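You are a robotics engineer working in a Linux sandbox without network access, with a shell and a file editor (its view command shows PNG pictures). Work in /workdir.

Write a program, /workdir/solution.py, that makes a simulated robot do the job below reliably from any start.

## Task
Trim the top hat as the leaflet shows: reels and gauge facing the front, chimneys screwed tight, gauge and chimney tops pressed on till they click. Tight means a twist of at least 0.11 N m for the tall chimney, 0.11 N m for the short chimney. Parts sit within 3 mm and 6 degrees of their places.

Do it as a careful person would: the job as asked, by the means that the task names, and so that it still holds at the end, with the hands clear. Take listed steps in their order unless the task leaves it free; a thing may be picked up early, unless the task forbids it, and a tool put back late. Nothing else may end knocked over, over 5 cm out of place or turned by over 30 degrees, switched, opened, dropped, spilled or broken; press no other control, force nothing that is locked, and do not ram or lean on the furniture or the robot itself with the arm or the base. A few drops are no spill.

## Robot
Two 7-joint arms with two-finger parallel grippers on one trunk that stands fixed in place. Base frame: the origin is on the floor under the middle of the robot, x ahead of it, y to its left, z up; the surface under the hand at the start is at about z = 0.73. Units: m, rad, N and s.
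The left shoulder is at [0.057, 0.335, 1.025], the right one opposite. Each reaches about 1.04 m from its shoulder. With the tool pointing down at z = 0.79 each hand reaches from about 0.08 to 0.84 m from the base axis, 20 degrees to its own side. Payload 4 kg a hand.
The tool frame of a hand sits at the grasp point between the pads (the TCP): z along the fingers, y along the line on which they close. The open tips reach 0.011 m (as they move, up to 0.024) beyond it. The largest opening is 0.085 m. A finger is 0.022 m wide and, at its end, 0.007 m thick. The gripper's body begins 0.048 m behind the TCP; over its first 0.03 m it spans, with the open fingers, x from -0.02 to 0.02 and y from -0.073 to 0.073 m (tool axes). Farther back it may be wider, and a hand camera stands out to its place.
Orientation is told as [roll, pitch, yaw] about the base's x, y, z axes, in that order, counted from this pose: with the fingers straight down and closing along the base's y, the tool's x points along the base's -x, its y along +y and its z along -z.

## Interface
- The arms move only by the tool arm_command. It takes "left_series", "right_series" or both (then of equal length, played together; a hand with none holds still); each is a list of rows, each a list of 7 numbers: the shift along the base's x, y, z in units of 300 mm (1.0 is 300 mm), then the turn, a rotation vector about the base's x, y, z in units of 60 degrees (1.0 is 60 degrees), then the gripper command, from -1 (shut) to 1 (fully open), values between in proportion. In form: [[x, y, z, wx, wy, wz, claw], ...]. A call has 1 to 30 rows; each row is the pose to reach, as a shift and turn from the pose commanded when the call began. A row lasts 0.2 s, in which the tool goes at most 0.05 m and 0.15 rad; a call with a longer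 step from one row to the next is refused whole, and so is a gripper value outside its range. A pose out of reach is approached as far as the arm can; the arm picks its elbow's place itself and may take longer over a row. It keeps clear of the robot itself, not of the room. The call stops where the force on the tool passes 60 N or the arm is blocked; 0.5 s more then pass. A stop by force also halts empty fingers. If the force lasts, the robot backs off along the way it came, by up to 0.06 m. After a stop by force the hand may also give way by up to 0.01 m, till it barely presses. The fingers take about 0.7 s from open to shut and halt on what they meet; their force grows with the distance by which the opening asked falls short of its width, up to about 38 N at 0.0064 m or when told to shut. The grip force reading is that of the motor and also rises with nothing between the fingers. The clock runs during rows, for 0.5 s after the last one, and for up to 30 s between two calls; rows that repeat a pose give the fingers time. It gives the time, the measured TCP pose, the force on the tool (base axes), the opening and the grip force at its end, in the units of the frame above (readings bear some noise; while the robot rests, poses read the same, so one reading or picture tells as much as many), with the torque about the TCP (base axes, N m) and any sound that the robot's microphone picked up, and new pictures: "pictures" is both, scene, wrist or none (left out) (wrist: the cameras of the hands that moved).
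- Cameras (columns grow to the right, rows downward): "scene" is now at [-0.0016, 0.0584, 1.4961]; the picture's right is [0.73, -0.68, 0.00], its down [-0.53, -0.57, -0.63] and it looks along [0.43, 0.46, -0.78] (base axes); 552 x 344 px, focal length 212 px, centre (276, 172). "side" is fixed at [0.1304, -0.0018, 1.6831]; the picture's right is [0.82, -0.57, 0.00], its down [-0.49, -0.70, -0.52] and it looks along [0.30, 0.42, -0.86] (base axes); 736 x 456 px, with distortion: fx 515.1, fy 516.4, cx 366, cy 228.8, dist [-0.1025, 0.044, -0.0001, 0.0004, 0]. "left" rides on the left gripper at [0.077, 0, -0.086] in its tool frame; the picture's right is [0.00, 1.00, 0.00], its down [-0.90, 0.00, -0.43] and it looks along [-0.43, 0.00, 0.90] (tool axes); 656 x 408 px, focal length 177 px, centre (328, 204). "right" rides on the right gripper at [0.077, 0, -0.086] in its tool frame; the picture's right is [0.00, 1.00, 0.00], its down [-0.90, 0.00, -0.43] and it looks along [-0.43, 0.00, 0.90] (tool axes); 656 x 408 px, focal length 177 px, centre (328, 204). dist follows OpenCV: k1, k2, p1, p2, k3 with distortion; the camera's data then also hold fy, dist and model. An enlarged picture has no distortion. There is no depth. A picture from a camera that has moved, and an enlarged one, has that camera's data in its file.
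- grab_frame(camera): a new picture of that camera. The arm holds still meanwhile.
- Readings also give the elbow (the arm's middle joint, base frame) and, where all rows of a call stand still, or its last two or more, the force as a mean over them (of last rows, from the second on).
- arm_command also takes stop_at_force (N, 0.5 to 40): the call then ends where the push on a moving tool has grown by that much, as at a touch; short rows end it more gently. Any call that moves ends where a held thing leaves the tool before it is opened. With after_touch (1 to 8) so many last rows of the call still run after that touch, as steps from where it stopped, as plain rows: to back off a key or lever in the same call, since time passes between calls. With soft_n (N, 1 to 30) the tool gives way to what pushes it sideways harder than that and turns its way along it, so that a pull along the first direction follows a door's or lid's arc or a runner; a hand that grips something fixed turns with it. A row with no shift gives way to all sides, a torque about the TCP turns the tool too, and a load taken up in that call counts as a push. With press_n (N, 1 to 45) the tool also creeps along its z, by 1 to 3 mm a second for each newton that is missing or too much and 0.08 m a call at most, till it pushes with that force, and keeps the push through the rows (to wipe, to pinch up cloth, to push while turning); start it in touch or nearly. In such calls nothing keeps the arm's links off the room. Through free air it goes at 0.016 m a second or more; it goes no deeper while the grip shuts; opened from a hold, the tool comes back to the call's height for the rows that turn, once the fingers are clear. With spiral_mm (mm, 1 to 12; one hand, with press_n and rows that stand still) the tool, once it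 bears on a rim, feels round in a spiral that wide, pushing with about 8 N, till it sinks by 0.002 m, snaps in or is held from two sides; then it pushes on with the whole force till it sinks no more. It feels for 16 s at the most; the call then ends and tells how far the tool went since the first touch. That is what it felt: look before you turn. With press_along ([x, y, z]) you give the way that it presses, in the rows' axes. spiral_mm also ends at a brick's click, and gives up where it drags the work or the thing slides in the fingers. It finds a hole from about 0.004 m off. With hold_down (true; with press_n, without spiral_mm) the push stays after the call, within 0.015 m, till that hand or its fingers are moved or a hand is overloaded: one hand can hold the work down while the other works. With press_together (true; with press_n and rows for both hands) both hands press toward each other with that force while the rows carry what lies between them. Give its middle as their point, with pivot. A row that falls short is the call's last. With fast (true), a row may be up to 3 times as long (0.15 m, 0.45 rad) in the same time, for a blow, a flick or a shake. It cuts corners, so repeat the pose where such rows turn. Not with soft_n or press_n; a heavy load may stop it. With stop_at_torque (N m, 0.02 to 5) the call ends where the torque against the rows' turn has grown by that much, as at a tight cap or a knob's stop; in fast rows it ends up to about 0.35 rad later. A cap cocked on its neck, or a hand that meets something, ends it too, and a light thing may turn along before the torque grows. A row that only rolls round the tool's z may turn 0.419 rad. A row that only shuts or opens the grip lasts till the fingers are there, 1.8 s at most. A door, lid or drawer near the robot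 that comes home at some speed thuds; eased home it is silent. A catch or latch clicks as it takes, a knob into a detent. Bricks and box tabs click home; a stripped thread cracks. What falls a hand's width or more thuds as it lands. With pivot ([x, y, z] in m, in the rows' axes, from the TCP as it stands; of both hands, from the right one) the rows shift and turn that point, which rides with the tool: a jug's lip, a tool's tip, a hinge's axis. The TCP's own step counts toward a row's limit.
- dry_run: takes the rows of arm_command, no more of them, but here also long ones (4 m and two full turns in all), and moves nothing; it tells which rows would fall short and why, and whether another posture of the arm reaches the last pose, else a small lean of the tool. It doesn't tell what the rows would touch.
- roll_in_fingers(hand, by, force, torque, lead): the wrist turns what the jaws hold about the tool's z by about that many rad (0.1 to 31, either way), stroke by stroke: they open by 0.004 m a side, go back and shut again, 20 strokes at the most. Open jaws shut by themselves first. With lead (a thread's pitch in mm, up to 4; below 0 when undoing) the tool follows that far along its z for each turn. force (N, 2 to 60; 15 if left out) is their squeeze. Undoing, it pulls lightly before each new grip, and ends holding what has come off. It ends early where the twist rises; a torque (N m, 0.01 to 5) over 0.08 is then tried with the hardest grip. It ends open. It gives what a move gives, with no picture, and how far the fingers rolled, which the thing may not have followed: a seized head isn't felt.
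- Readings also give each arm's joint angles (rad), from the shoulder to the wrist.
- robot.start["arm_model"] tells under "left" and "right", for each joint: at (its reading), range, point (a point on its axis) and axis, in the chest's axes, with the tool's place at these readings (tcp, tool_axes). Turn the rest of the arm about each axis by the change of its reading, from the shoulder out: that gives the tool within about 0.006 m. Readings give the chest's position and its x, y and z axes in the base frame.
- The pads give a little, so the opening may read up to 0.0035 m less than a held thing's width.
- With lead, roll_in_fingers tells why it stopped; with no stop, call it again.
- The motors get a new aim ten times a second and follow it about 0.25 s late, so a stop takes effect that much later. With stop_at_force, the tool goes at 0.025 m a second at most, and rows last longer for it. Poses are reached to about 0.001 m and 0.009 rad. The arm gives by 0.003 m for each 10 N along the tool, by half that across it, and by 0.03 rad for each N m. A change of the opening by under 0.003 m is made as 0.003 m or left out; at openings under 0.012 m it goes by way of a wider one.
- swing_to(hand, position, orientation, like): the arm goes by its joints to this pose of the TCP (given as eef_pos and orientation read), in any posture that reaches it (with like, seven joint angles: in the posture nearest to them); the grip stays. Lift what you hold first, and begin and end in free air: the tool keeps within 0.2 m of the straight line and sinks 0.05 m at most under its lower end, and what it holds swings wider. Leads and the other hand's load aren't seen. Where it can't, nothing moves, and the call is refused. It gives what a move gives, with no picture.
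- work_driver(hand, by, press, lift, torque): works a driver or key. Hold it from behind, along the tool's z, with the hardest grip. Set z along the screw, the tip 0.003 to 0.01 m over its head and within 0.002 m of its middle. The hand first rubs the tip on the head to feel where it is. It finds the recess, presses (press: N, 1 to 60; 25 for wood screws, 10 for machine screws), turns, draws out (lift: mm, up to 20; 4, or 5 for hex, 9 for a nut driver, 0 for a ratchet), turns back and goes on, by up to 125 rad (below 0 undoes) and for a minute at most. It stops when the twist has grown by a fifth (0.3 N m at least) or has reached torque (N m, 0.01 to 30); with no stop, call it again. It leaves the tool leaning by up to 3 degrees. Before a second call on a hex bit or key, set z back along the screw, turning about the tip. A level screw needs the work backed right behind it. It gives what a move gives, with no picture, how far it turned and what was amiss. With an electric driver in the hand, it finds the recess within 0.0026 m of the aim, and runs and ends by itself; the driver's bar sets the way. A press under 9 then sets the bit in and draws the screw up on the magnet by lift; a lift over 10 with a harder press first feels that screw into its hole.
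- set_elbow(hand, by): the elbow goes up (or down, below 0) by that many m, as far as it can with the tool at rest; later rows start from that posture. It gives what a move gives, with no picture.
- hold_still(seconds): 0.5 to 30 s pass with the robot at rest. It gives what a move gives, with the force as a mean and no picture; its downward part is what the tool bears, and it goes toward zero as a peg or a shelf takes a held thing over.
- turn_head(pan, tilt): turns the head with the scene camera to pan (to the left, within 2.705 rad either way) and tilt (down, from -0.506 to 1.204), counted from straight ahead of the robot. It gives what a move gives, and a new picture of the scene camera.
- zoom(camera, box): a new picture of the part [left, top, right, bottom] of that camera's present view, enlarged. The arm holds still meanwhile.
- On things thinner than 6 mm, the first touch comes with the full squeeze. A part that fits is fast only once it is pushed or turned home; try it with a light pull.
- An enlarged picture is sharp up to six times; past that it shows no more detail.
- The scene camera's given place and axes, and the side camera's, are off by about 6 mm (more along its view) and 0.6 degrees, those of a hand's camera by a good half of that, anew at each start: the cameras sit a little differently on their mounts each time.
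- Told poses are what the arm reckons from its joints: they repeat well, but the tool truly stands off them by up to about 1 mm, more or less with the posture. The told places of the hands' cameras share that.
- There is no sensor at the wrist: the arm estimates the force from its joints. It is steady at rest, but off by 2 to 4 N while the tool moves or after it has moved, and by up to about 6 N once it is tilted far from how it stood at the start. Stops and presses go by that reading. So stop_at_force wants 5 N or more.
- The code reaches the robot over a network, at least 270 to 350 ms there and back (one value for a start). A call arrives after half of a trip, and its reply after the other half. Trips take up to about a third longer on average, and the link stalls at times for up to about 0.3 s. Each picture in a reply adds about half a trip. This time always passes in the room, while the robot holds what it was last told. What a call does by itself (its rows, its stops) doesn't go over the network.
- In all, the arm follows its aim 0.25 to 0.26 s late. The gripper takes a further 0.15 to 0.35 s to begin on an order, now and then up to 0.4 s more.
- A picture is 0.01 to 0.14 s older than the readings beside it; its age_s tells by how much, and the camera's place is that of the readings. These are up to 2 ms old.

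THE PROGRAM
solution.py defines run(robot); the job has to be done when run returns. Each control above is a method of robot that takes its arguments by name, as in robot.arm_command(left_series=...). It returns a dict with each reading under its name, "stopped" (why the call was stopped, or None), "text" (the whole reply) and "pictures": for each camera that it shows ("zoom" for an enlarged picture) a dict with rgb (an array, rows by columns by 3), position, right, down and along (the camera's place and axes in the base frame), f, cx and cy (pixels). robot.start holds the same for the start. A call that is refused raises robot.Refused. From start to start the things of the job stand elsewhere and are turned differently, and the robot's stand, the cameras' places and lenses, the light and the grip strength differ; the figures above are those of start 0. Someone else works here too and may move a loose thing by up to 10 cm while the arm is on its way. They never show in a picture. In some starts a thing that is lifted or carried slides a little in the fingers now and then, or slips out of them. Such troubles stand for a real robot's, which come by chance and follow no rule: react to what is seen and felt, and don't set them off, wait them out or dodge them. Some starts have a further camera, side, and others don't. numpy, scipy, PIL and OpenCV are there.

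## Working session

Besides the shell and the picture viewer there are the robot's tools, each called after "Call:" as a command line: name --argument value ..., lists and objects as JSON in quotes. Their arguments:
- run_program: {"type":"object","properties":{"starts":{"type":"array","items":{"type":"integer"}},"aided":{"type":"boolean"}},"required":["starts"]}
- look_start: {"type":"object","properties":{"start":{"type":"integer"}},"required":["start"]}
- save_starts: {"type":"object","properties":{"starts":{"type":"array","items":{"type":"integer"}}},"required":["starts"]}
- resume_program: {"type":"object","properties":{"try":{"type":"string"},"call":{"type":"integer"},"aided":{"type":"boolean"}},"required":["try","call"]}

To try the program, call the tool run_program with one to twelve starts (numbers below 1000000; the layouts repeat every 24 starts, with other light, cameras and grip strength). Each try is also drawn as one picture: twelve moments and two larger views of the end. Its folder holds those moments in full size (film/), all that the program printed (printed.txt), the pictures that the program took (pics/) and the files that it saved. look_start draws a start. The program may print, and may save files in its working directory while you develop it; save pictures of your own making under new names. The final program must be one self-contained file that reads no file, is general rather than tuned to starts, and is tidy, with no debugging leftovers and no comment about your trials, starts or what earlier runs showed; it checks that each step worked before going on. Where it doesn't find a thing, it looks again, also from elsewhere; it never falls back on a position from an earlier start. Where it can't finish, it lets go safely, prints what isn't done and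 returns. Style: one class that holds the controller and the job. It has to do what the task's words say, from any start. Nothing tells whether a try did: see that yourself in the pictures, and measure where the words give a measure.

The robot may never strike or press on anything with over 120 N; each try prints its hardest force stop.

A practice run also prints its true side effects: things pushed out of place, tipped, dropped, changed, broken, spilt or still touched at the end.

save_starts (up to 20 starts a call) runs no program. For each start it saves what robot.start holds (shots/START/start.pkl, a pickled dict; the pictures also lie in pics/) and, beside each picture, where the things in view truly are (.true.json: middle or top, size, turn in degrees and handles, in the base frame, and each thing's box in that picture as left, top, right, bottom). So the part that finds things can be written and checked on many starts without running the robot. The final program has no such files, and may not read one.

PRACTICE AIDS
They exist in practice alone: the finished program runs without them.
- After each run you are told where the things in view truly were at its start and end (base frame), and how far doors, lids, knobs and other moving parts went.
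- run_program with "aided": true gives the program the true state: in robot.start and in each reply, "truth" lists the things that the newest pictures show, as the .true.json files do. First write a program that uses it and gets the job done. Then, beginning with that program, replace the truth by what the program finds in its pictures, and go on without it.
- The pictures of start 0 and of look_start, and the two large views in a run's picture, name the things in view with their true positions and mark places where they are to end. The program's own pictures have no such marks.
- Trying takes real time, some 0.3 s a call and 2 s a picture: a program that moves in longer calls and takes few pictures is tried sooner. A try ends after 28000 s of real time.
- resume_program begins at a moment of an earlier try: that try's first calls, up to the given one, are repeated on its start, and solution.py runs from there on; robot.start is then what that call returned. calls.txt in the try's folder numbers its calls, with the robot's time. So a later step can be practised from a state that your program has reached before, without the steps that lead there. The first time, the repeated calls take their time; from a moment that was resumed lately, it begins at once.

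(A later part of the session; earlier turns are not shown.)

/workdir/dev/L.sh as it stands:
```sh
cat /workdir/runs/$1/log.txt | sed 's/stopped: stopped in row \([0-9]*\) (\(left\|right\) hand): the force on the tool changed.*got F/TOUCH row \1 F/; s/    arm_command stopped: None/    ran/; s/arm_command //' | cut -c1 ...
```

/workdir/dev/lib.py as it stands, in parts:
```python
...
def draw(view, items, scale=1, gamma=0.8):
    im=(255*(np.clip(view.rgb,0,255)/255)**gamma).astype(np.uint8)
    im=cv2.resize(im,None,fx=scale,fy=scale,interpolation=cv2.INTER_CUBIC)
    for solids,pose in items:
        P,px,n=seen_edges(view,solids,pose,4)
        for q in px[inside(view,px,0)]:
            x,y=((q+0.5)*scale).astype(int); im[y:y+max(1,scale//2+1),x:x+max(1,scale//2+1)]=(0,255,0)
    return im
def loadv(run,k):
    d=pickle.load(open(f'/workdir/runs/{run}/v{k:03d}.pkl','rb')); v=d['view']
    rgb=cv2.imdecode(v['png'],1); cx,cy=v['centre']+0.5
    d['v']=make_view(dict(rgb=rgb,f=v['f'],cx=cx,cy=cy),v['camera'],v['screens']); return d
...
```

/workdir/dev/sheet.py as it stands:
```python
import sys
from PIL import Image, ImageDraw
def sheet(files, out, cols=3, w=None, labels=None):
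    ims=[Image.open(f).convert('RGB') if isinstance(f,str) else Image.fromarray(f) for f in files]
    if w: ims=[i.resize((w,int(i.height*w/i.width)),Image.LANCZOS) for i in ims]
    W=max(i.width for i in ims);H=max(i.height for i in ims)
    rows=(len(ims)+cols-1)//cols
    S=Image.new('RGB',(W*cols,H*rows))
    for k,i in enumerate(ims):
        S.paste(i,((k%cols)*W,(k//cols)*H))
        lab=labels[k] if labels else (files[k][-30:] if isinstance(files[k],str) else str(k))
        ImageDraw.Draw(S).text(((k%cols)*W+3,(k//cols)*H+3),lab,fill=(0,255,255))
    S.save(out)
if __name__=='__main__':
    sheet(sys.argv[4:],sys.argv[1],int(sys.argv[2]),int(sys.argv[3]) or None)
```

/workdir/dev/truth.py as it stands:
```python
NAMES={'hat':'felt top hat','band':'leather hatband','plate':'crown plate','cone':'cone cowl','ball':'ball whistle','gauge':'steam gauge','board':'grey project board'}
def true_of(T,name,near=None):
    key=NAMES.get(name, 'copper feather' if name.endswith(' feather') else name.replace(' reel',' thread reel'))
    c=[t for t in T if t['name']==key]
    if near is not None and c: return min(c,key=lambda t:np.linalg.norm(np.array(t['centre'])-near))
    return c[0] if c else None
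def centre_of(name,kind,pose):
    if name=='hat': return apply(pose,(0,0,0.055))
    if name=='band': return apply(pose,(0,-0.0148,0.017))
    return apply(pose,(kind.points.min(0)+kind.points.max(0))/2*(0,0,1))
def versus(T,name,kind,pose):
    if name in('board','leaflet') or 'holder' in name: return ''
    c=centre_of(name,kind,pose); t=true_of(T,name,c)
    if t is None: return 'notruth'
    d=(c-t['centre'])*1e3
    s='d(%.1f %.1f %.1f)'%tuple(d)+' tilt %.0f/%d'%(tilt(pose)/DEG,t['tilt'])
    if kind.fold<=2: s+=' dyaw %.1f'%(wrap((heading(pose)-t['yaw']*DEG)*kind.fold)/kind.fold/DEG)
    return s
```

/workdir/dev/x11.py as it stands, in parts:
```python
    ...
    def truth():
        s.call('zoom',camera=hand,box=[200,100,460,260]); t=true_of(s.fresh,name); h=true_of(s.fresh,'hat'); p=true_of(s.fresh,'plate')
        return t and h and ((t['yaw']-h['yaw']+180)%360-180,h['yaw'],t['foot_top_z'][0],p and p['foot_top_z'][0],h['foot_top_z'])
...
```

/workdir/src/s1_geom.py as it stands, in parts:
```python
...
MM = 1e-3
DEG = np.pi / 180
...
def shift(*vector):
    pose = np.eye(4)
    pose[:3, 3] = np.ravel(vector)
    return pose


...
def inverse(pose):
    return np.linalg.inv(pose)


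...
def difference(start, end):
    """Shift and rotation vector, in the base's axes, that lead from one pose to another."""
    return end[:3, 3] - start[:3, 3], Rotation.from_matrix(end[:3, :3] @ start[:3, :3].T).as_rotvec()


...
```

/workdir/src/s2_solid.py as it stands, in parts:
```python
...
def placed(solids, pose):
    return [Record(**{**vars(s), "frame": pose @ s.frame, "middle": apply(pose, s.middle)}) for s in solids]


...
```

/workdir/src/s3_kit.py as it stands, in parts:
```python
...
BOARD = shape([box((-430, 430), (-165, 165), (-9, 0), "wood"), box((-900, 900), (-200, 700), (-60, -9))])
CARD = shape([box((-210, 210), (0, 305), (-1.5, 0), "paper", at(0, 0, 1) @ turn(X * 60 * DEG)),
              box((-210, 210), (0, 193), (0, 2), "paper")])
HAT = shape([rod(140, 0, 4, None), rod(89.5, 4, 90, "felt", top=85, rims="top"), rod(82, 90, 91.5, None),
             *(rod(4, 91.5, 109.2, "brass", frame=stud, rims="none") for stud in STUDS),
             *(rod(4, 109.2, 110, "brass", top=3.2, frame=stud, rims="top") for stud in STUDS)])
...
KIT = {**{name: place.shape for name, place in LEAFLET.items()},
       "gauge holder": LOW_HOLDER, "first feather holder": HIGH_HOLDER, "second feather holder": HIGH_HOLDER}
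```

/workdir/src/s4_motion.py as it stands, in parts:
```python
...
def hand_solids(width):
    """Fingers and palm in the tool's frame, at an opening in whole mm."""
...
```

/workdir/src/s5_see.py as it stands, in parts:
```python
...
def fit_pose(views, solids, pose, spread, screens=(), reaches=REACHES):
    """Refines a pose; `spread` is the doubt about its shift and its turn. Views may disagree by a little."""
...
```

```bash
cd /workdir; sh dev/L.sh 046_start13 190 | sed -n '/BRING short/,$p' | grep -v 'inhand.*None$' | cut -c1-150 | head -150
```

```text
[215|520] BRING short chimney
[215|520] PLAN short chimney left lean 15/15 w 27.5  0.2s
[217|524]   locate v78 short chimney True 0.74 0.75 moved [ 0.9 -0.1  0. ] 0.0 err 
[220|530]   grip 26.9
[221|530]   ref v79 SLID [ 0.2  0.1 -0. ] None
[225|536]   locate v81 hat True 0.77 0.77 0.67 moved [0.4 0.2 0. ] 0.1 err 
[227|544]     TOUCH row 6 F [ 1. -1. -1.] 
[231|547]   locate v83 hat True 0.78 0.78 0.69 moved [-0.1  0.2  0. ] -0.1 err 
[233|555]     TOUCH row 6 F [-0.9 -0.6 -0.7] 
[237|563]   put: above goal [ 0.5 -1.8  3.7]
[240|566]   locate v85 hat True 0.63 0.63 0.66 moved [ 2.  -0.3  0. ] -0.7 err 
[240|566]   seating v85 short chimney True 0.63 0.63 0.48 
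[240|566] SCREW short chimney
[243|572]   locate v86 short chimney True 0.74 0.74 0.69 moved [-1.9 -1.   0. ] -0.3 err 
[288|686]   locate v87 plate True 0.63 0.64 0.52 moved [ 0.3 -1.1  0. ] -3.0 err  yaws [None, None, None]
[294|699]   locate v88 plate True 0.59 0.60 0.76 moved [-0.2  1.8  0. ] 2.2 err  yaws [None, None, None]
[296|703]   locate v89 plate True 0.61 0.61 0.80 moved [ 0.  -0.1 -0. ] 0.1 err  yaws [None, None, None]
[298|708]   locate v90 plate True 0.66 0.66 0.89 moved [0.2 0.1 0. ] -0.0 err  yaws [None, None, None]
[300|712]   locate v91 plate True 0.68 0.68 0.92 moved [-0.1 -0.2  0. ] -0.1 err  yaws [None, None, None]
[302|716]   locate v92 plate True 0.71 0.71 0.94 moved [-0.8 -0.3  0. ] -1.0 err  yaws [None, None, None]
[304|720]   locate v93 plate True 0.70 0.70 0.93 moved [-0.4  0.6  0. ] -0.5 err  yaws [None, None, None]
[306|725]   locate v94 plate True 0.71 0.71 0.96 moved [0.6 0.1 0. ] -0.7 err  yaws [None, None, None]
[308|729]   locate v95 plate True 0.71 0.71 0.94 moved [ 0.2 -0.   0. ] -0.4 err  yaws [None, None, None]
[310|733]   locate v96 plate True 0.66 0.67 0.83 moved [-0.1 -0.2  0. ] -0.4 err  yaws [None, None, None]
[312|737]   locate v97 plate True 0.59 0.63 0.65 moved [ 0.4 -0.   0. ] -0.9 err  yaws [None, None, None]
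[318|752]   locate v98 plate True 0.61 0.61 0.79 moved [ 2.7 -3.   0. ] 0.7 err  yaws [None, None, None]
[320|756]   locate v99 plate True 0.63 0.63 0.82 moved [-0.3 -0.3  0. ] -0.5 err  yaws [None, None, None]
[322|760]   locate v100 plate True 0.70 0.70 0.88 moved [-0.6 -0.2  0. ] -0.5 err  yaws [None, None, None]
[324|764]   locate v101 plate True 0.72 0.72 0.94 moved [-2.5  1.8  0. ] -1.4 err  yaws [None, None, None]
[326|768]   locate v102 plate True 0.69 0.69 0.93 moved [-1.3  1.   0. ] -1.0 err  yaws [None, None, None]
[328|772]   locate v103 plate True 0.69 0.69 0.93 moved [-0.   1.2  0. ] -0.7 err  yaws [None, None, None]
[330|776]   locate v104 plate True 0.66 0.66 0.93 moved [-0.3  0.7  0. ] -0.3 err  yaws [None, None, None]
[332|780]   locate v105 plate True 0.65 0.65 0.85 moved [-0.2  1.3  0. ] -0.9 err  yaws [None, None, None]
[334|786]   locate v106 plate True 0.67 0.67 0.90 moved [3.9 2.7 0. ] -3.4 err  yaws [None, None, None]
[336|790]   locate v107 plate True 0.71 0.70 0.73 moved [1.8 1.1 0. ] -3.1 err  yaws [None, None, None]
[339|795]   locate v108 plate True 0.70 0.70 0.81 moved [0.6 1.4 0. ] 1.5 err  yaws [None, None, None]
[339|795]   winds 118/27.3/1 118/26.9/3 118/26.9/2 118/26.9/3 118/27.3/1 118/27.9/2 118/26.9/5 118/26.9/2 118/26.9/4 12/27.9/-0 12/27.9/2 12/27.9/2 12
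[339|795]   screwed True lean 30  hat None
[339|795] BRING tall chimney
[339|795] PLAN tall chimney left lean 30/30 w 26.0  0.1s
[341|800]   locate v109 tall chimney True 0.86 0.86 moved [0.4 0.4 0. ] 0.0 err 
[344|806]   grip 25.2
[345|806]   ref v110 SLID [ 0.2  0.1 -0. ] None
[349|814]   locate v112 hat True 0.59 0.59 0.82 moved [0.  0.6 0. ] -0.1 err 
[351|822]     TOUCH row 4 F [-0.4  0.6 -0.4] 
[355|825]   locate v114 hat True 0.55 0.55 0.84 moved [-0.2  0.1  0. ] -0.0 err 
[357|834]     TOUCH row 6 F [-1.1  0.8 -0.6] 
[361|842]     TOUCH row 6 F [-0.5 -1.2 -1.3] 
[365|851]     TOUCH row 6 F [ 0.  -0.3 -0.4] 
[369|858]     TOUCH row 6 F [-0.9  1.   0.2] 
[373|861]   locate v119 hat True 0.56 0.55 0.84 moved [0.4 0.  0. ] 0.0 err 
[375|869]     TOUCH row 6 F [-1.   0.4  0.5] 
[379|877]     TOUCH row 6 F [ 0.3 -1.3 -1.4] 
[383|886]     TOUCH row 6 F [ 2.5 -0.4 -0.8] 
[384|887] TROUBLE the tall chimney won't go onto its place
[389|903]   put: above goal [ 0.7 -0.7  0.3]
[391|906] BRING tall chimney
[391|906] PLAN tall chimney left lean 30/30 w 26.0  0.1s
[393|909]   locate v123 tall chimney True 0.79 0.78 moved [-3.4  0.7  0. ] 0.0 err 
[396|915]   grip 25.2
[397|915]   ref v124 SLID [ 0.2  0.1 -0. ] None
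[401|924]   locate v126 hat True 0.59 0.59 0.83 moved [-0.3 -0.2  0. ] -0.1 err 
[403|935]   put: above goal [-0.4 -0.2  2.6]
[406|938]   locate v127 hat True 0.61 0.61 0.93 moved [0.3 0.9 0. ] 0.9 err 
[406|938]   seating v127 tall chimney True 0.67 0.66 0.48 
[406|938] SCREW tall chimney
[408|943]   locate v128 tall chimney True 0.50 0.50 0.31 moved [-1.1 -1.   0. ] 0.4 err 
[468|1077]   locate v129 plate True 0.61 0.61 0.87 moved [-0.4  1.9  0. ] -1.6 err  yaws [None, None, None]
[474|1089]   locate v130 plate True 0.42 0.42 0.21 moved [0.6 0.4 0. ] 1.5 err  yaws [None, None, None]
[476|1093]   locate v131 plate True 0.41 0.41 0.35 moved [ 0.3 -0.   0. ] 0.3 err  yaws [None, None, None]
[478|1098]   locate v132 plate True 0.44 0.44 0.34 moved [-0.1 -0.5  0. ] -0.4 err  yaws [None, None, None]
[480|1102]   locate v133 plate True 0.47 0.47 0.56 moved [-0.3 -0.1  0. ] -2.2 err  yaws [None, None, None]
[482|1106]   locate v134 plate True 0.54 0.54 0.52 moved [-0.3  0.6  0. ] -1.7 err  yaws [None, None, None]
[484|1111]   locate v135 plate True 0.60 0.60 0.73 moved [-0.   0.1  0. ] 2.5 err  yaws [None, None, None]
[486|1115]   locate v136 plate True 0.61 0.61 0.79 moved [-0.1 -0.3  0. ] 0.1 err  yaws [None, None, None]
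[492|1128]   locate v137 plate True 0.42 0.42 0.24 moved [-0.  -0.2  0. ] 1.2 err  yaws [None, None, None]
[498|1137]   locate v138 plate True 0.44 0.44 0.33 moved [-0.1  0.   0. ] -1.1 err  yaws [None, None, None]
[498|1137]   winds 88/25.2/2 88/25.2/0 89/25.2/1 88/25.6/-2 88/25.6/0 89/25.6/2 89/25.6/0 88/25.2/-2 89/25.2/-1 88/25.2/2 88/25.2/-0 89/25.2/-1 12/25.
[498|1137]   screwed True lean 30  hat None
[498|1137] BRING cone
[498|1137] SLIDE plate
[500|1142]   locate v139 plate True 0.43 0.43 0.41 moved [-0.3  0.2  0. ] -0.8 err 
[503|1149]   grip 19.5
[507|1155]   locate v140 plate True 0.51 0.51 0.68 moved [-0.4 -1.4  0. ] -6.0 err 
[507|1155]   dragged plate  to goal [1.  2.7 6.3]
[507|1155]   hat 
[507|1155] SLIDE plate
[509|1159]   locate v141 plate True 0.56 0.56 0.83 moved [ 0.5 -0.6  0. ] -0.6 err 
[512|1166]   grip 18.9
[516|1171]   locate v142 plate True 0.56 0.56 0.82 moved [-0.3  0.   0. ] -0.1 err 
[516|1171]   dragged plate  to goal [0.4 0.7 0.4]
[516|1171]   hat 
[516|1171] BRING cone
[516|1171] PLAN cone left lean 15/15 w 34.0  0.1s
[518|1176]   locate v143 cone True 0.92 0.92 moved [ 0.8 -0.2  0. ] 0.0 err 
[521|1181]   grip 33.6
[522|1181]   ref v144 SLID [ 0.3  0.1 -0. ] None
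[526|1188]   locate v146 tall chimney True 0.59 0.59 0.32 moved [-0.2  0.9  0. ] 0.1 err 
[528|1195]     TOUCH row 6 F [ 0.2 -0.2 -0.6] 
[532|1198]   locate v148 tall chimney True 0.59 0.59 0.36 moved [-0.2 -0.2  0. ] -0.1 err 
[534|1205]     TOUCH row 6 F [1.  1.3 1. ] 
[538|1212]   put: above goal [ 1.3 -1.1  0. ]
[541|1214]   locate v150 tall chimney True 0.57 0.57 0.39 moved [-0.3  0.3  0. ] 0.3 err 
[541|1214]   seating v150 cone True 0.71 0.71 0.44 
[541|1214] PRESS cone
[543|1217]   locate v151 cone True 0.61 0.61 0.26 moved [-0.1  0.3  0. ] 0.1 err 
[549|1227]     ran F [-2.6  0.4 13.3] ['heard: snap']
[550|1229]   pressed lean 19 True
[550|1229] BRING ball
[550|1229] PLAN ball left lean 15/15 w 22.0  0.0s
[552|1232]   locate v152 ball True 0.28 0.29 moved [0.1 1.1 0. ] -0.0 err 
[555|1237]   grip 21.6
[556|1237]   ref v153  None
[560|1243]   locate v155 short chimney True 0.55 0.55 0.55 moved [-1.7 -1.3  0. ] 0.1 err 
[562|1250]     TOUCH row 6 F [ 0.8 -0.2 -0.6] 
[566|1252]   locate v157 short chimney True 0.55 0.55 0.57 moved [-0.  -0.7  0. ] -0.0 err 
[570|1262]   put: above goal [ 0.7 -0.6  2.4]
[573|1265]   locate v158 short chimney True 0.52 0.52 0.55 moved [0.1 0.3 0. ] 0.1 err 
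[573|1265]   seating v158 ball True 0.12 0.68 0.67 
[573|1265] PRESS ball
[575|1268]   locate v159 ball True 0.52 0.52 0.09 moved [-0.8  0.5  0. ] -0.1 err 
[589|1290] TROUBLE the ball doesn't click
[589|1290]   pressed lean 18 False
[589|1290] PRESS ball
[591|1292]   locate v160 ball True 0.51 0.51 0.04 moved [ 0.2 -0.4  0. ] 0.0 err 
[605|1314] TROUBLE the ball doesn't click
[605|1314]   pressed lean 18 False
[605|1314] PRESS ball
[607|1315]   locate v161 ball True 0.51 0.51 0.05 moved [-0.3  0.1  0. ] -0.2 err 
[621|1337]     stopped: stopped in row 3 (left hand): the arm was blocked (hand on something outside); the commanded pose is now the measured one F [-
[628|1348] TROUBLE the ball doesn't click
[628|1348]   pressed lean 19 False
[628|1348] TROUBLE the ball doesn't click
[630|1357] swing left [-1.84  0.48 -1.85  1.68  0.46  1.6   0.04] psi 44
```

View /workdir/runs/046_start13/film.png

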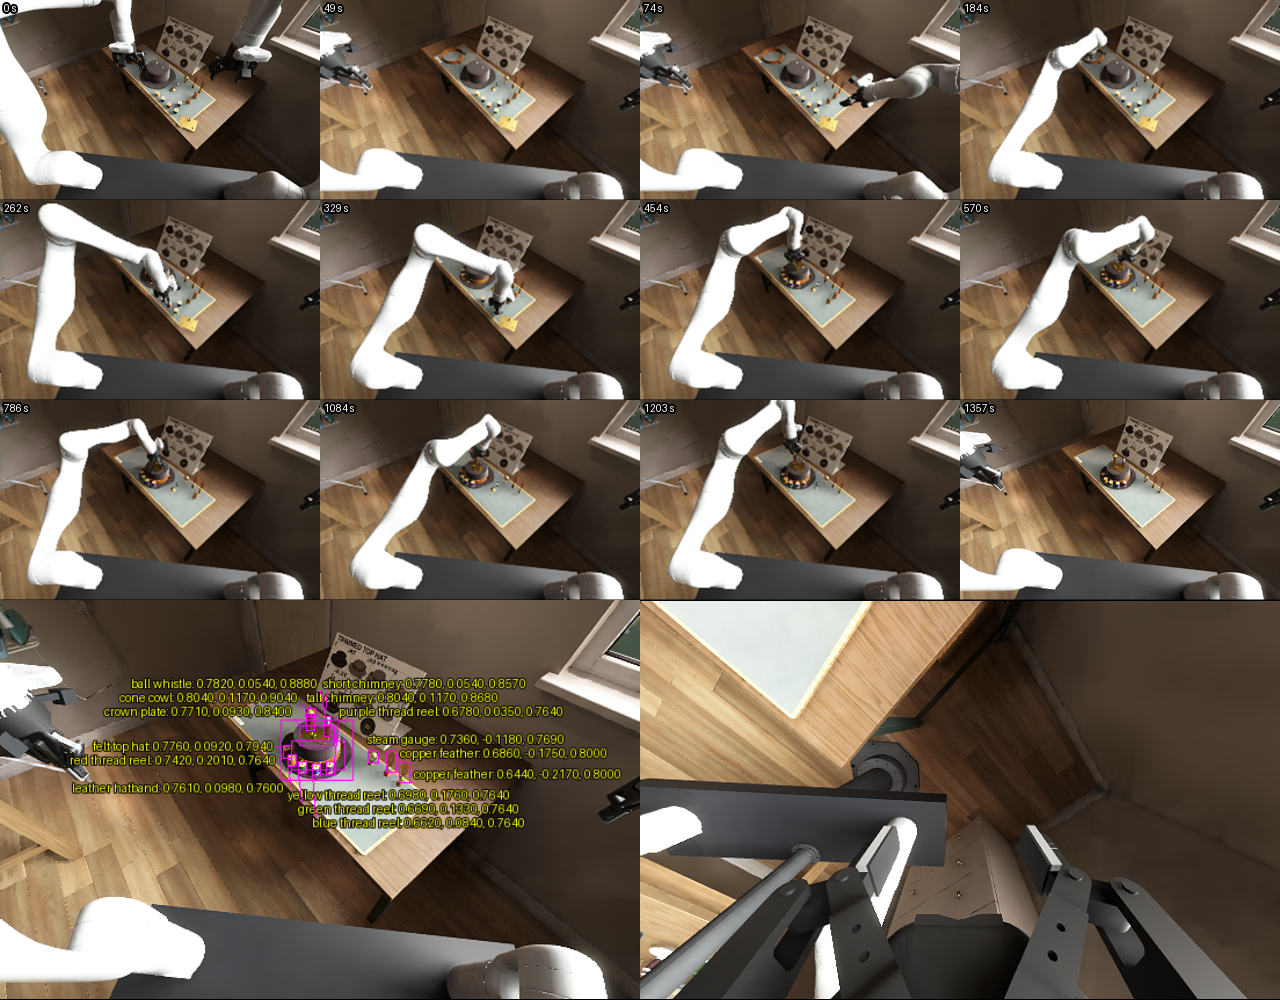

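```bash
cd /workdir; cat dev/c22.py dev/lib.py; sh dev/L.sh 046_start13 400 | grep 'winds\|calib\|TOUCH' | head -30; OMP_NUM_THREADS=1 python3 dev/c22.py 046_start13:153 046_start13:155 046_start13:157 046_start13:158 046_start13:159 046_start13:161
```

```text
exec(open('/workdir/dev/lib.py').read()); exec(open('/workdir/dev/truth.py').read())
KINDS={**KIT,'hat':HAT,'board':BOARD,'leaflet':CARD}
ims=[];lab=[]
for a in sys.argv[1:]:
    run,k=a.split(':'); d=loadv(run,int(k)); v=d['v']
    S=[s for n,(p,e) in d['things'].items() if n not in('board','leaflet',d['held'] and d['held']['name']) for s in placed(KINDS[n].solids,p)]
    if d['held']: S+=placed(KINDS[d['held']['name']].solids,d['tool']@d['held']['pose'])
    S.sort(key=lambda s:-np.linalg.norm(s.middle-v.camera[:3,3]))
    ims.append(draw(v,[(S,np.eye(4))])); lab.append(a+' f%.0f'%v.f)
sheet(ims,'dev/a.png',2,None,lab)
import sys,glob,pickle,time,json
sys.path.insert(0,'/workdir/dev')
for _f in sorted(glob.glob('/workdir/src/s*.py')): exec(compile(open(_f).read(),_f,'exec'))
from sheet import sheet
from util import load
np.set_printoptions(suppress=True,precision=4,linewidth=160)
def draw(view, items, scale=1, gamma=0.8):
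    im=(255*(np.clip(view.rgb,0,255)/255)**gamma).astype(np.uint8)
    im=cv2.resize(im,None,fx=scale,fy=scale,interpolation=cv2.INTER_CUBIC)
    for solids,pose in items:
        P,px,n=seen_edges(view,solids,pose,4)
        for q in px[inside(view,px,0)]:
            x,y=((q+0.5)*scale).astype(int); im[y:y+max(1,scale//2+1),x:x+max(1,scale//2+1)]=(0,255,0)
    return im
def loadv(run,k):
    d=pickle.load(open(f'/workdir/runs/{run}/v{k:03d}.pkl','rb')); v=d['view']
    rgb=cv2.imdecode(v['png'],1); cx,cy=v['centre']+0.5
    d['v']=make_view(dict(rgb=rgb,f=v['f'],cx=cx,cy=cy),v['camera'],v['screens']); return d
def rounds(run):
    import re
    return [(int(a),int(b),h) for a,b,h in re.findall(r'round (\d+) (\d+) (\w+)',logof(run))]

import os
def logof(run):
    f=f'/workdir/runs/{run}/log.txt'; return open(f if os.path.exists(f) else f'/workdir/runs/{run}/printed.txt').read()
def crop(v,pt,half,items,size=200):
    c=project(v,pt); r=half*v.f/np.linalg.norm(pt-v.camera[:3,3])*1.15; k=size/2/r
    im=cv2.warpAffine(v.rgb,np.array([[k,0,size/2-k*c[0]],[0,k,size/2-k*c[1]]]),(size,size),flags=cv2.INTER_CUBIC)
    for solids,pose in items:
        for q in seen_edges(v,solids,pose,5/k)[1]:
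            x,y=((q-c)*k+size/2).round().astype(int)
            if 0<=x<size and 0<=y<size: im[y:y+1+size//300,x:x+1+size//300]=(0,255,255)
    return im
[12|33] calibrated left ['left'] [ 4.1 -4.4 -5.8] [ 0.52 -0.59  0.25] 
[24|65] calibrated right ['left', 'right'] [-1.   1.1 -1.1] [ 0.08 -0.04  0.01] 
[187|456]     TOUCH row 8 F [-1.  -0.2  0.5] 
[188|458]     TOUCH row 3 F [-0.3 -0.9  1.6] 
[189|459]     TOUCH row 4 F [-2.  -0.9  3.5] 
[211|516]     TOUCH row 8 F [ 0.3 -0.1  1.8] 
[227|544]     TOUCH row 6 F [ 1. -1. -1.] 
[233|555]     TOUCH row 6 F [-0.9 -0.6 -0.7] 
[339|795]   winds 118/27.3/1 118/26.9/3 118/26.9/2 118/26.9/3 118/27.3/1 118/27.9/2 118/26.9/5 118/26.9/2 118/26.9/4 12/27.9/-0 12/27.9/2 12/27.9/2 12/27.5/0 12/26.9/-0 12/26.9/2 12/26.9/2 12/26.9/2 12/26.9/3 12/26.9/2 12/27.3/-1 12/27.3/-3 12/27.3/-1 12!/25.2/-0 12/25.2/-0 6!/24.8/-1 11/25.2/0 12/24.8/1 11!/25.2/0 12/25.2/0
[351|822]     TOUCH row 4 F [-0.4  0.6 -0.4] 
[357|834]     TOUCH row 6 F [-1.1  0.8 -0.6] 
[361|842]     TOUCH row 6 F [-0.5 -1.2 -1.3] 
[365|851]     TOUCH row 6 F [ 0.  -0.3 -0.4] 
[369|858]     TOUCH row 6 F [-0.9  1.   0.2] 
[375|869]     TOUCH row 6 F [-1.   0.4  0.5] 
[379|877]     TOUCH row 6 F [ 0.3 -1.3 -1.4] 
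[383|886]     TOUCH row 6 F [ 2.5 -0.4 -0.8] 
[498|1137]   winds 88/25.2/2 88/25.2/0 89/25.2/1 88/25.6/-2 88/25.6/0 89/25.6/2 89/25.6/0 88/25.2/-2 89/25.2/-1 88/25.2/2 88/25.2/-0 89/25.2/-1 12/25.2/-1 12/25.2/-2 12/25.2/-2 12/25.2/-1 12/25.2/1 12/25.2/-1 12/25.2/0 11/25.2/-1 2!/25.6/-1 4!/25.6/1 0!/25.2/-1
[528|1195]     TOUCH row 6 F [ 0.2 -0.2 -0.6] 
[534|1205]     TOUCH row 6 F [1.  1.3 1. ] 
[562|1250]     TOUCH row 6 F [ 0.8 -0.2 -0.6] 
```

View /workdir/dev/a.png

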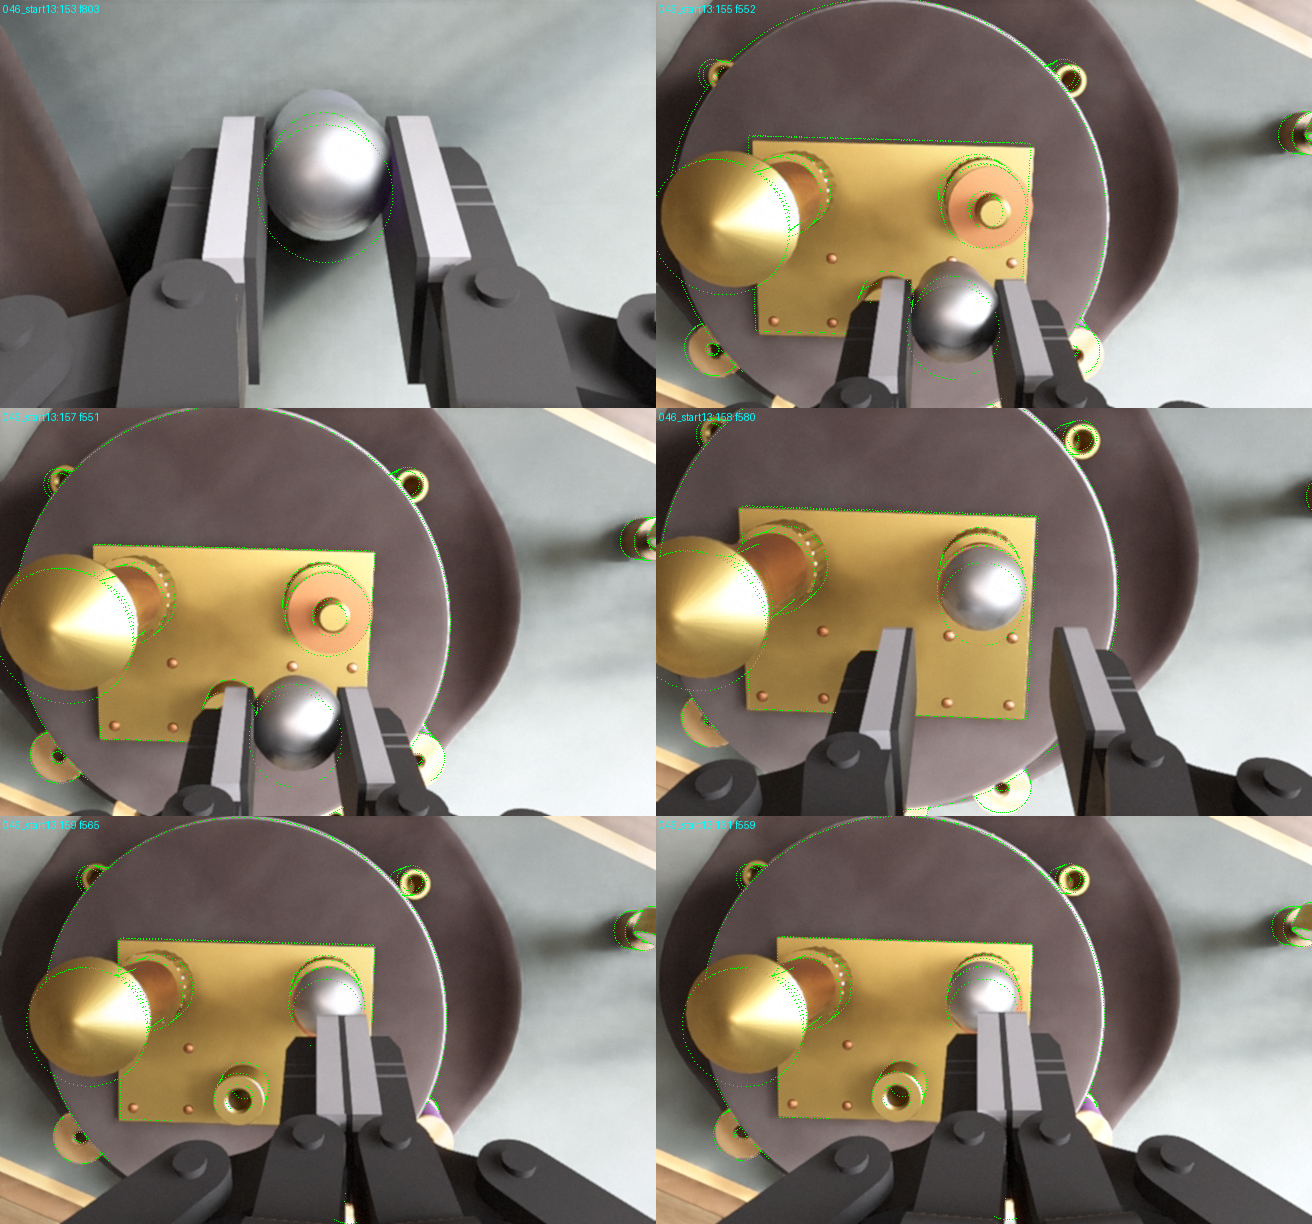

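```bash
cd /workdir; cat > dev/c50.py <<'EOF'
exec(open('/workdir/dev/lib.py').read()); exec(open('/workdir/dev/truth.py').read())
KINDS={**KIT,'hat':HAT,'board':BOARD,'leaflet':CARD}
ims=[];lab=[]
for a in sys.argv[1:]:
    run,k=a.split(':'); d=loadv(run,int(k)); v=d['v']; v.screens=()
    S=[s for n,(p,e) in d['things'].items() if n not in('board','leaflet',d['held'] and d['held']['name']) for s in placed(KINDS[n].solids,p)]
    if d['held']: S+=placed(KINDS[d['held']['name']].solids,d['tool']@d['held']['pose'])
    H=hand_solids(round(d['width']/MM)); S+=placed([H[0],H[4]],d['tool'])
    S.sort(key=lambda s:-np.linalg.norm(s.middle-v.camera[:3,3]))
    ims.append(draw(v,[(S,np.eye(4))])); lab.append(a+' f%.0f'%v.f)
sheet(ims,'dev/a.png',2,None,lab)
EOF
OMP_NUM_THREADS=1 python3 dev/c50.py 046_start13:152 046_start13:153 046_start13:110 046_start13:111 046_start13:113 046_start13:124 046_start13:125 046_start13:144; grep -h calibrated runs/04[0-6]*/log.txt | cut -c1-120
```

```text
[12|32] calibrated left ['left'] [ 3.5  1.3 -4.6] [-0.1  -0.34 -0.03] d(-1.1 0.2 -0.1) tilt 0/0 dyaw 0.8
[21|55] calibrated right ['left', 'right'] [-2.5  0.6  5.9] [-0.15 -0.17 -0.07] d(-0.7 0.9 -0.0) tilt 0/0 dyaw -0.1
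[12|27] calibrated left ['left'] [-2.6 -1.4 -0.6] [-0.4  -0.21 -0.08] d(-0.2 -0.7 0.1) tilt 0/0 dyaw 0.3
[22|52] calibrated right ['left', 'right'] [-3.6  0.8  3.1] [-0.04 -0.07 -0.16] d(-0.9 -0.9 0.1) tilt 0/0 dyaw 0.2
[12|27] calibrated left ['left'] [ 2.6 -2.8 -3.5] [-0.03  0.05  0.03] d(0.1 -0.1 -0.0) tilt 0/0 dyaw 0.3
[23|58] calibrated right ['left', 'right'] [ 2.5 -1.5 -2.4] [-0.3   0.01  0.05] d(-0.7 -0.2 -0.0) tilt 0/0 dyaw 0.0
[10|34] calibrated left ['left'] [-2.7  1.6 -3.8] [-0.22 -0.2  -0.07] d(0.5 -0.8 -0.1) tilt 0/0 dyaw -0.7
[12|27] calibrated left ['left'] [-2.  -0.1 -1.1] [-0.06  0.38  0.07] d(-0.5 -0.0 0.1) tilt 0/0 dyaw 0.8
[22|52] calibrated right ['left', 'right'] [ 6.  -2.8 -4.6] [ 0.13 -0.5   0.23] d(-0.7 2.0 0.1) tilt 0/0 dyaw 0.6
[10|29] calibrated left ['left'] [-3.5  2.9  2.2] [-0.17  0.13  0.03] d(-0.7 0.3 0.0) tilt 0/0 dyaw -0.1
[20|54] calibrated right ['left', 'right'] [ 2.5 -0.3 -2.1] [ 0.16 -0.49  0.34] d(-2.0 1.0 0.0) tilt 0/0 dyaw 0.1
[10|33] calibrated left ['left'] [ 2.  -0.  -2.3] [ 0.37  0.08 -0.  ] d(-0.9 -0.2 -0.1) tilt 0/0 dyaw -0.5
[10|32] calibrated left ['left'] [ 2.3 -2.6 -9.2] [-0.12  0.13  0.05] d(1.0 0.8 -0.0) tilt 0/0 dyaw -0.6
[10|33] calibrated left ['left'] [-4.5 -1.1  1.8] [-0.1  -0.18 -0.06] d(-0.3 0.3 0.0) tilt 0/0 dyaw -0.3
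[11|24] calibrated left ['left'] [ 4.3 -1.6 -5.3] [0.21 0.33 0.14] d(-0.6 1.0 -0.0) tilt 0/0 dyaw 0.3
[21|47] calibrated right ['left', 'right'] [-3.4 -0.8  5.6] [-0.27 -0.2   0.01] d(-1.1 -0.0 -0.0) tilt 0/0 dyaw 0.7
[12|33] calibrated left ['left'] [ 0.7 -3.3 -0.1] [0.23 0.04 0.33] d(0.2 -1.3 0.1) tilt 0/0 dyaw 0.5
[22|57] calibrated right ['left', 'right'] [ 1.1 -0.7 11.1] [-0.04 -0.47  0.3 ] d(0.7 -0.5 0.1) tilt 0/0 dyaw 0.1
[12|37] calibrated left ['left'] [-1.1 -1.2 -1.5] [ 0.11 -0.37  0.07] d(-0.1 0.0 -0.2) tilt 0/0 dyaw -0.7
[11|32] calibrated left ['left'] [-2.6  4.2  2.2] [-0.3   0.05  0.04] 
[20|55] calibrated right ['left', 'right'] [ 3.4 -3.2 -5.6] [ 0.25 -0.43 -0.06] 
[12|33] calibrated left ['left'] [ 4.1 -4.4 -5.8] [ 0.52 -0.59  0.25] 
[24|65] calibrated right ['left', 'right'] [-1.   1.1 -1.1] [ 0.08 -0.04  0.01] 
[12|28] calibrated left ['left'] [-3.2  0.4 -1.5] [0.17 0.18 0.1 ] 
[22|52] calibrated right ['left', 'right'] [ 0.3 -0.   0.2] [ 0.15 -0.5   0.21] 
[12|32] calibrated left ['left'] [-1.6 -2.9 -7. ] [ 0.12 -0.03 -0.03] 
[22|56] calibrated right ['left', 'right'] [ 0.7 -1.1 -4.3] [-0.06  0.33  0.03] 
```

View /workdir/dev/a.png

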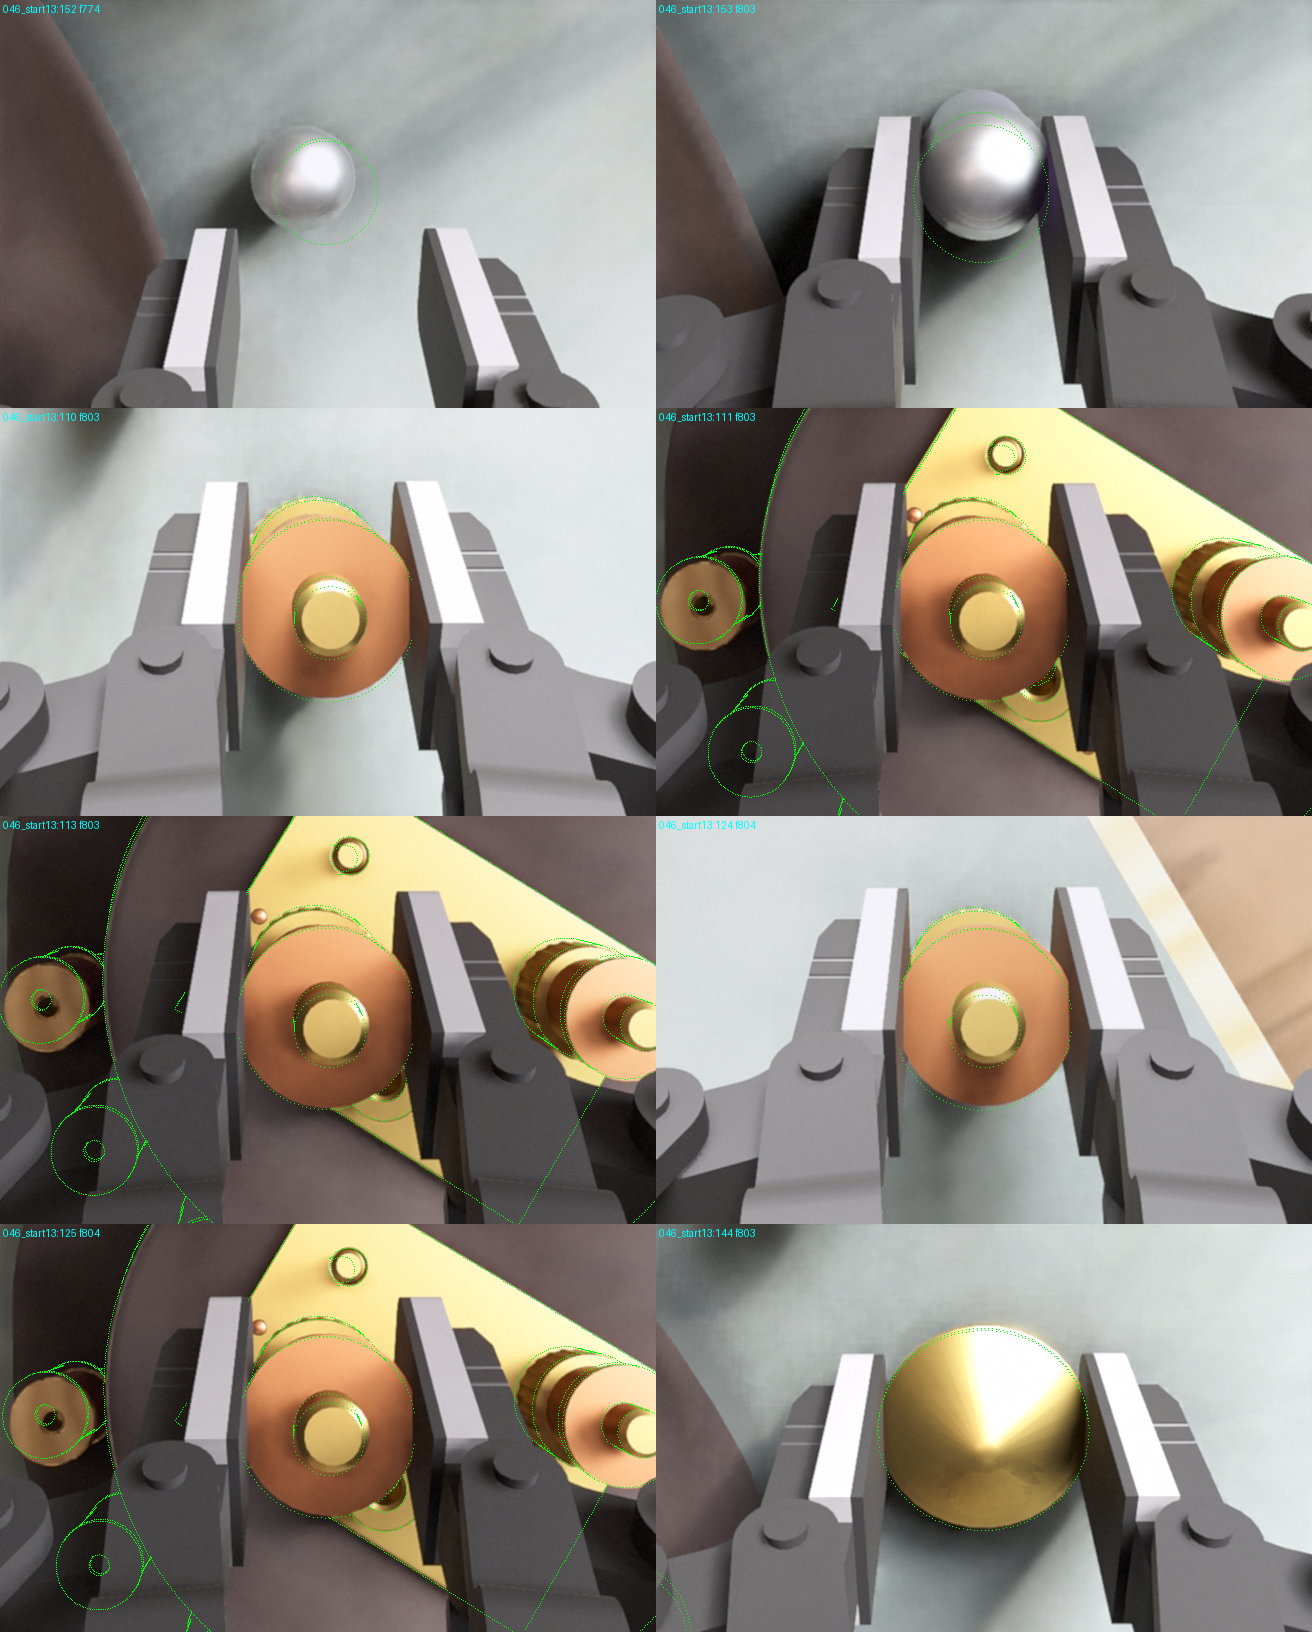

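```bash
cd /workdir; cat > dev/c51.py <<'EOF'
exec(open('/workdir/dev/lib.py').read()); exec(open('/workdir/dev/truth.py').read())
KINDS={**KIT,'hat':HAT,'board':BOARD,'leaflet':CARD}
ims=[];lab=[]
for a in sys.argv[1:]:
    run,k=a.split(':'); d=loadv(run,int(k)); v=d['v']; H=d['things']['hat'][0]
    names=[n for n in d['on_hat'] if n in ('hat','plate','short chimney','tall chimney','cone','band') or 'reel' in n]
    S=placed([s for n in names for s in placed(KINDS[n].solids,d['things'][n][0])],inverse(H))
    scr=placed(KINDS[d['held']['name']].solids,d['tool']@d['held']['pose']) if d['held'] else []
    c=shift(0,0,0.095); S2=placed(S,inverse(c))
    p,sh=fit_pose([v],S2,H@c,np.array([4*MM,4*MM,6*MM,3*DEG,3*DEG,3*DEG]),scr,(14,10,8,6,4,2.5,1.5,1.5))
    dd,w=difference(H@c,p); print(a,np.round(dd*1e3,1),np.round(w/DEG,2),'cam axes',np.round(w@v.camera[:3,:3]/DEG,2),'%.2f'%sh)
    ims.append(draw(v,[(S2,p)])); lab.append(a)
sheet(ims[:6],'dev/a.png',2,None,lab)
EOF
OMP_NUM_THREADS=1 python3 dev/c51.py 046_start13:155 046_start13:158 046_start13:146 046_start13:112 046_start13:126 046_start13:150 046_start13:157 046_start13:159 046_start13:142 046_start13:127 046_start13:83; sh dev/L.sh 046_start15 | grep -A8 'BRING ball\|BRING cone'; sh dev/L.sh 046_start14 | grep -A8 'BRING ball'
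```

```text
046_start13:155 [-2.1 -1.2 -1. ] [ 1.09  2.17 -0.19] cam axes [-2.41 -0.31  0.16] 0.57
046_start13:158 [-0.6  0.7 -2.5] [0.69 2.19 0.02] cam axes [-2.3   0.09  0.05] 0.51
046_start13:146 [-0.2  0.8 -0.4] [0.45 0.05 0.1 ] cam axes [-0.21 -0.38 -0.18] 0.59
046_start13:112 [0.1 0.7 1.9] [-0.38  1.32 -0.19] cam axes [-1.    0.94  0.12] 0.69
046_start13:126 [-0.2 -0.1  2.2] [-0.33  1.31 -0.03] cam axes [-1.01  0.89 -0.02] 0.68
046_start13:150 [-0.2  0.1 -0.2] [ 0.2  -0.31  0.33] cam axes [ 0.22 -0.23 -0.38] 0.51
046_start13:157 [-0.3 -0.3 -1. ] [ 1.1   2.22 -0.26] cam axes [-2.46 -0.32  0.24] 0.56
046_start13:159 [-0.2 -0.3 -0. ] [ 0.58  1.54 -1.27] cam axes [-1.64 -0.15  1.27] 0.53
046_start13:142 [-0.4 -0.4 -0.8] [ 0.86  1.01 -0.5 ] cam axes [-1.26 -0.53  0.37] 0.60
046_start13:127 [ 0.5  0.6 -0.1] [0.45 0.54 0.33] cam axes [-0.69 -0.18 -0.31] 0.59
046_start13:83 [-0.5  0.3  0.5] [ 0.18 -0.5  -0.12] cam axes [ 0.36 -0.4   0.04] 0.80
[382|871] BRING cone
[382|871] SLIDE plate
[384|875]   locate v101 plate True 0.68 0.68 0.84 moved [0.3 0.3 0. ] 0.0 err 
[387|882]   grip 18.8
[391|888]   locate v102 plate True 0.70 0.70 0.82 moved [-0.3 -1.1  0. ] -0.9 err 
[391|888]   dragged plate  to goal [-0.   0.8  1.1]
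[391|888]   hat 
[391|888] BRING cone
[391|888] PLAN cone left lean 15/15 w 34.0  0.1s
[393|894]   locate v103 cone True 0.88 0.88 moved [-1.1  0.5  0. ] -0.0 err 
[396|900]   grip 33.6
[397|900]   ref v104 SLID [ 0.  0. -0.] None
[400|908]   inhand v105  None
[401|908]   locate v106 tall chimney True 0.70 0.70 0.49 moved [-0.1 -0.2  0. ] 0.0 err 
[403|914]   put: above goal [-0.3 -0.8 -0. ]
[406|917]   locate v107 tall chimney True 0.70 0.70 0.78 moved [-0.2 -0.4  0. ] 0.2 err 
--
[416|933] BRING ball
[416|933] PLAN ball left lean 15/15 w 22.0  0.0s
[418|936]   locate v109 ball True 0.42 0.42 moved [-1.3  2.2  0. ] 0.0 err 
[421|941]   grip 21.6
[422|941]   ref v110  None
[425|947]   inhand v111  None
[426|947]   locate v112 short chimney True 0.59 0.59 0.36 moved [-2.5 -0.3  0. ] -0.0 err 
[428|954]     TOUCH row 6 F [-1.5 -0.1  1.1] 
[431|957]   inhand v113  None
[378|903] BRING ball
[378|903] PLAN ball left lean 15/15 w 22.0  0.0s
[380|907]   locate v104 ball True 0.59 0.32 moved [0.7 0.9 0. ] -0.0 err 
[383|913]   grip 20.8
[384|913]   ref v105  None
[387|921]   inhand v106  None
[388|921]   locate v107 short chimney True 0.64 0.64 0.38 moved [-1.2 -0.7  0. ] -0.7 err 
[390|928]     TOUCH row 6 F [-0.5 -0.3  4.4] 
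[390|928]   put: above goal [-0.3  0.1  0.1]
```

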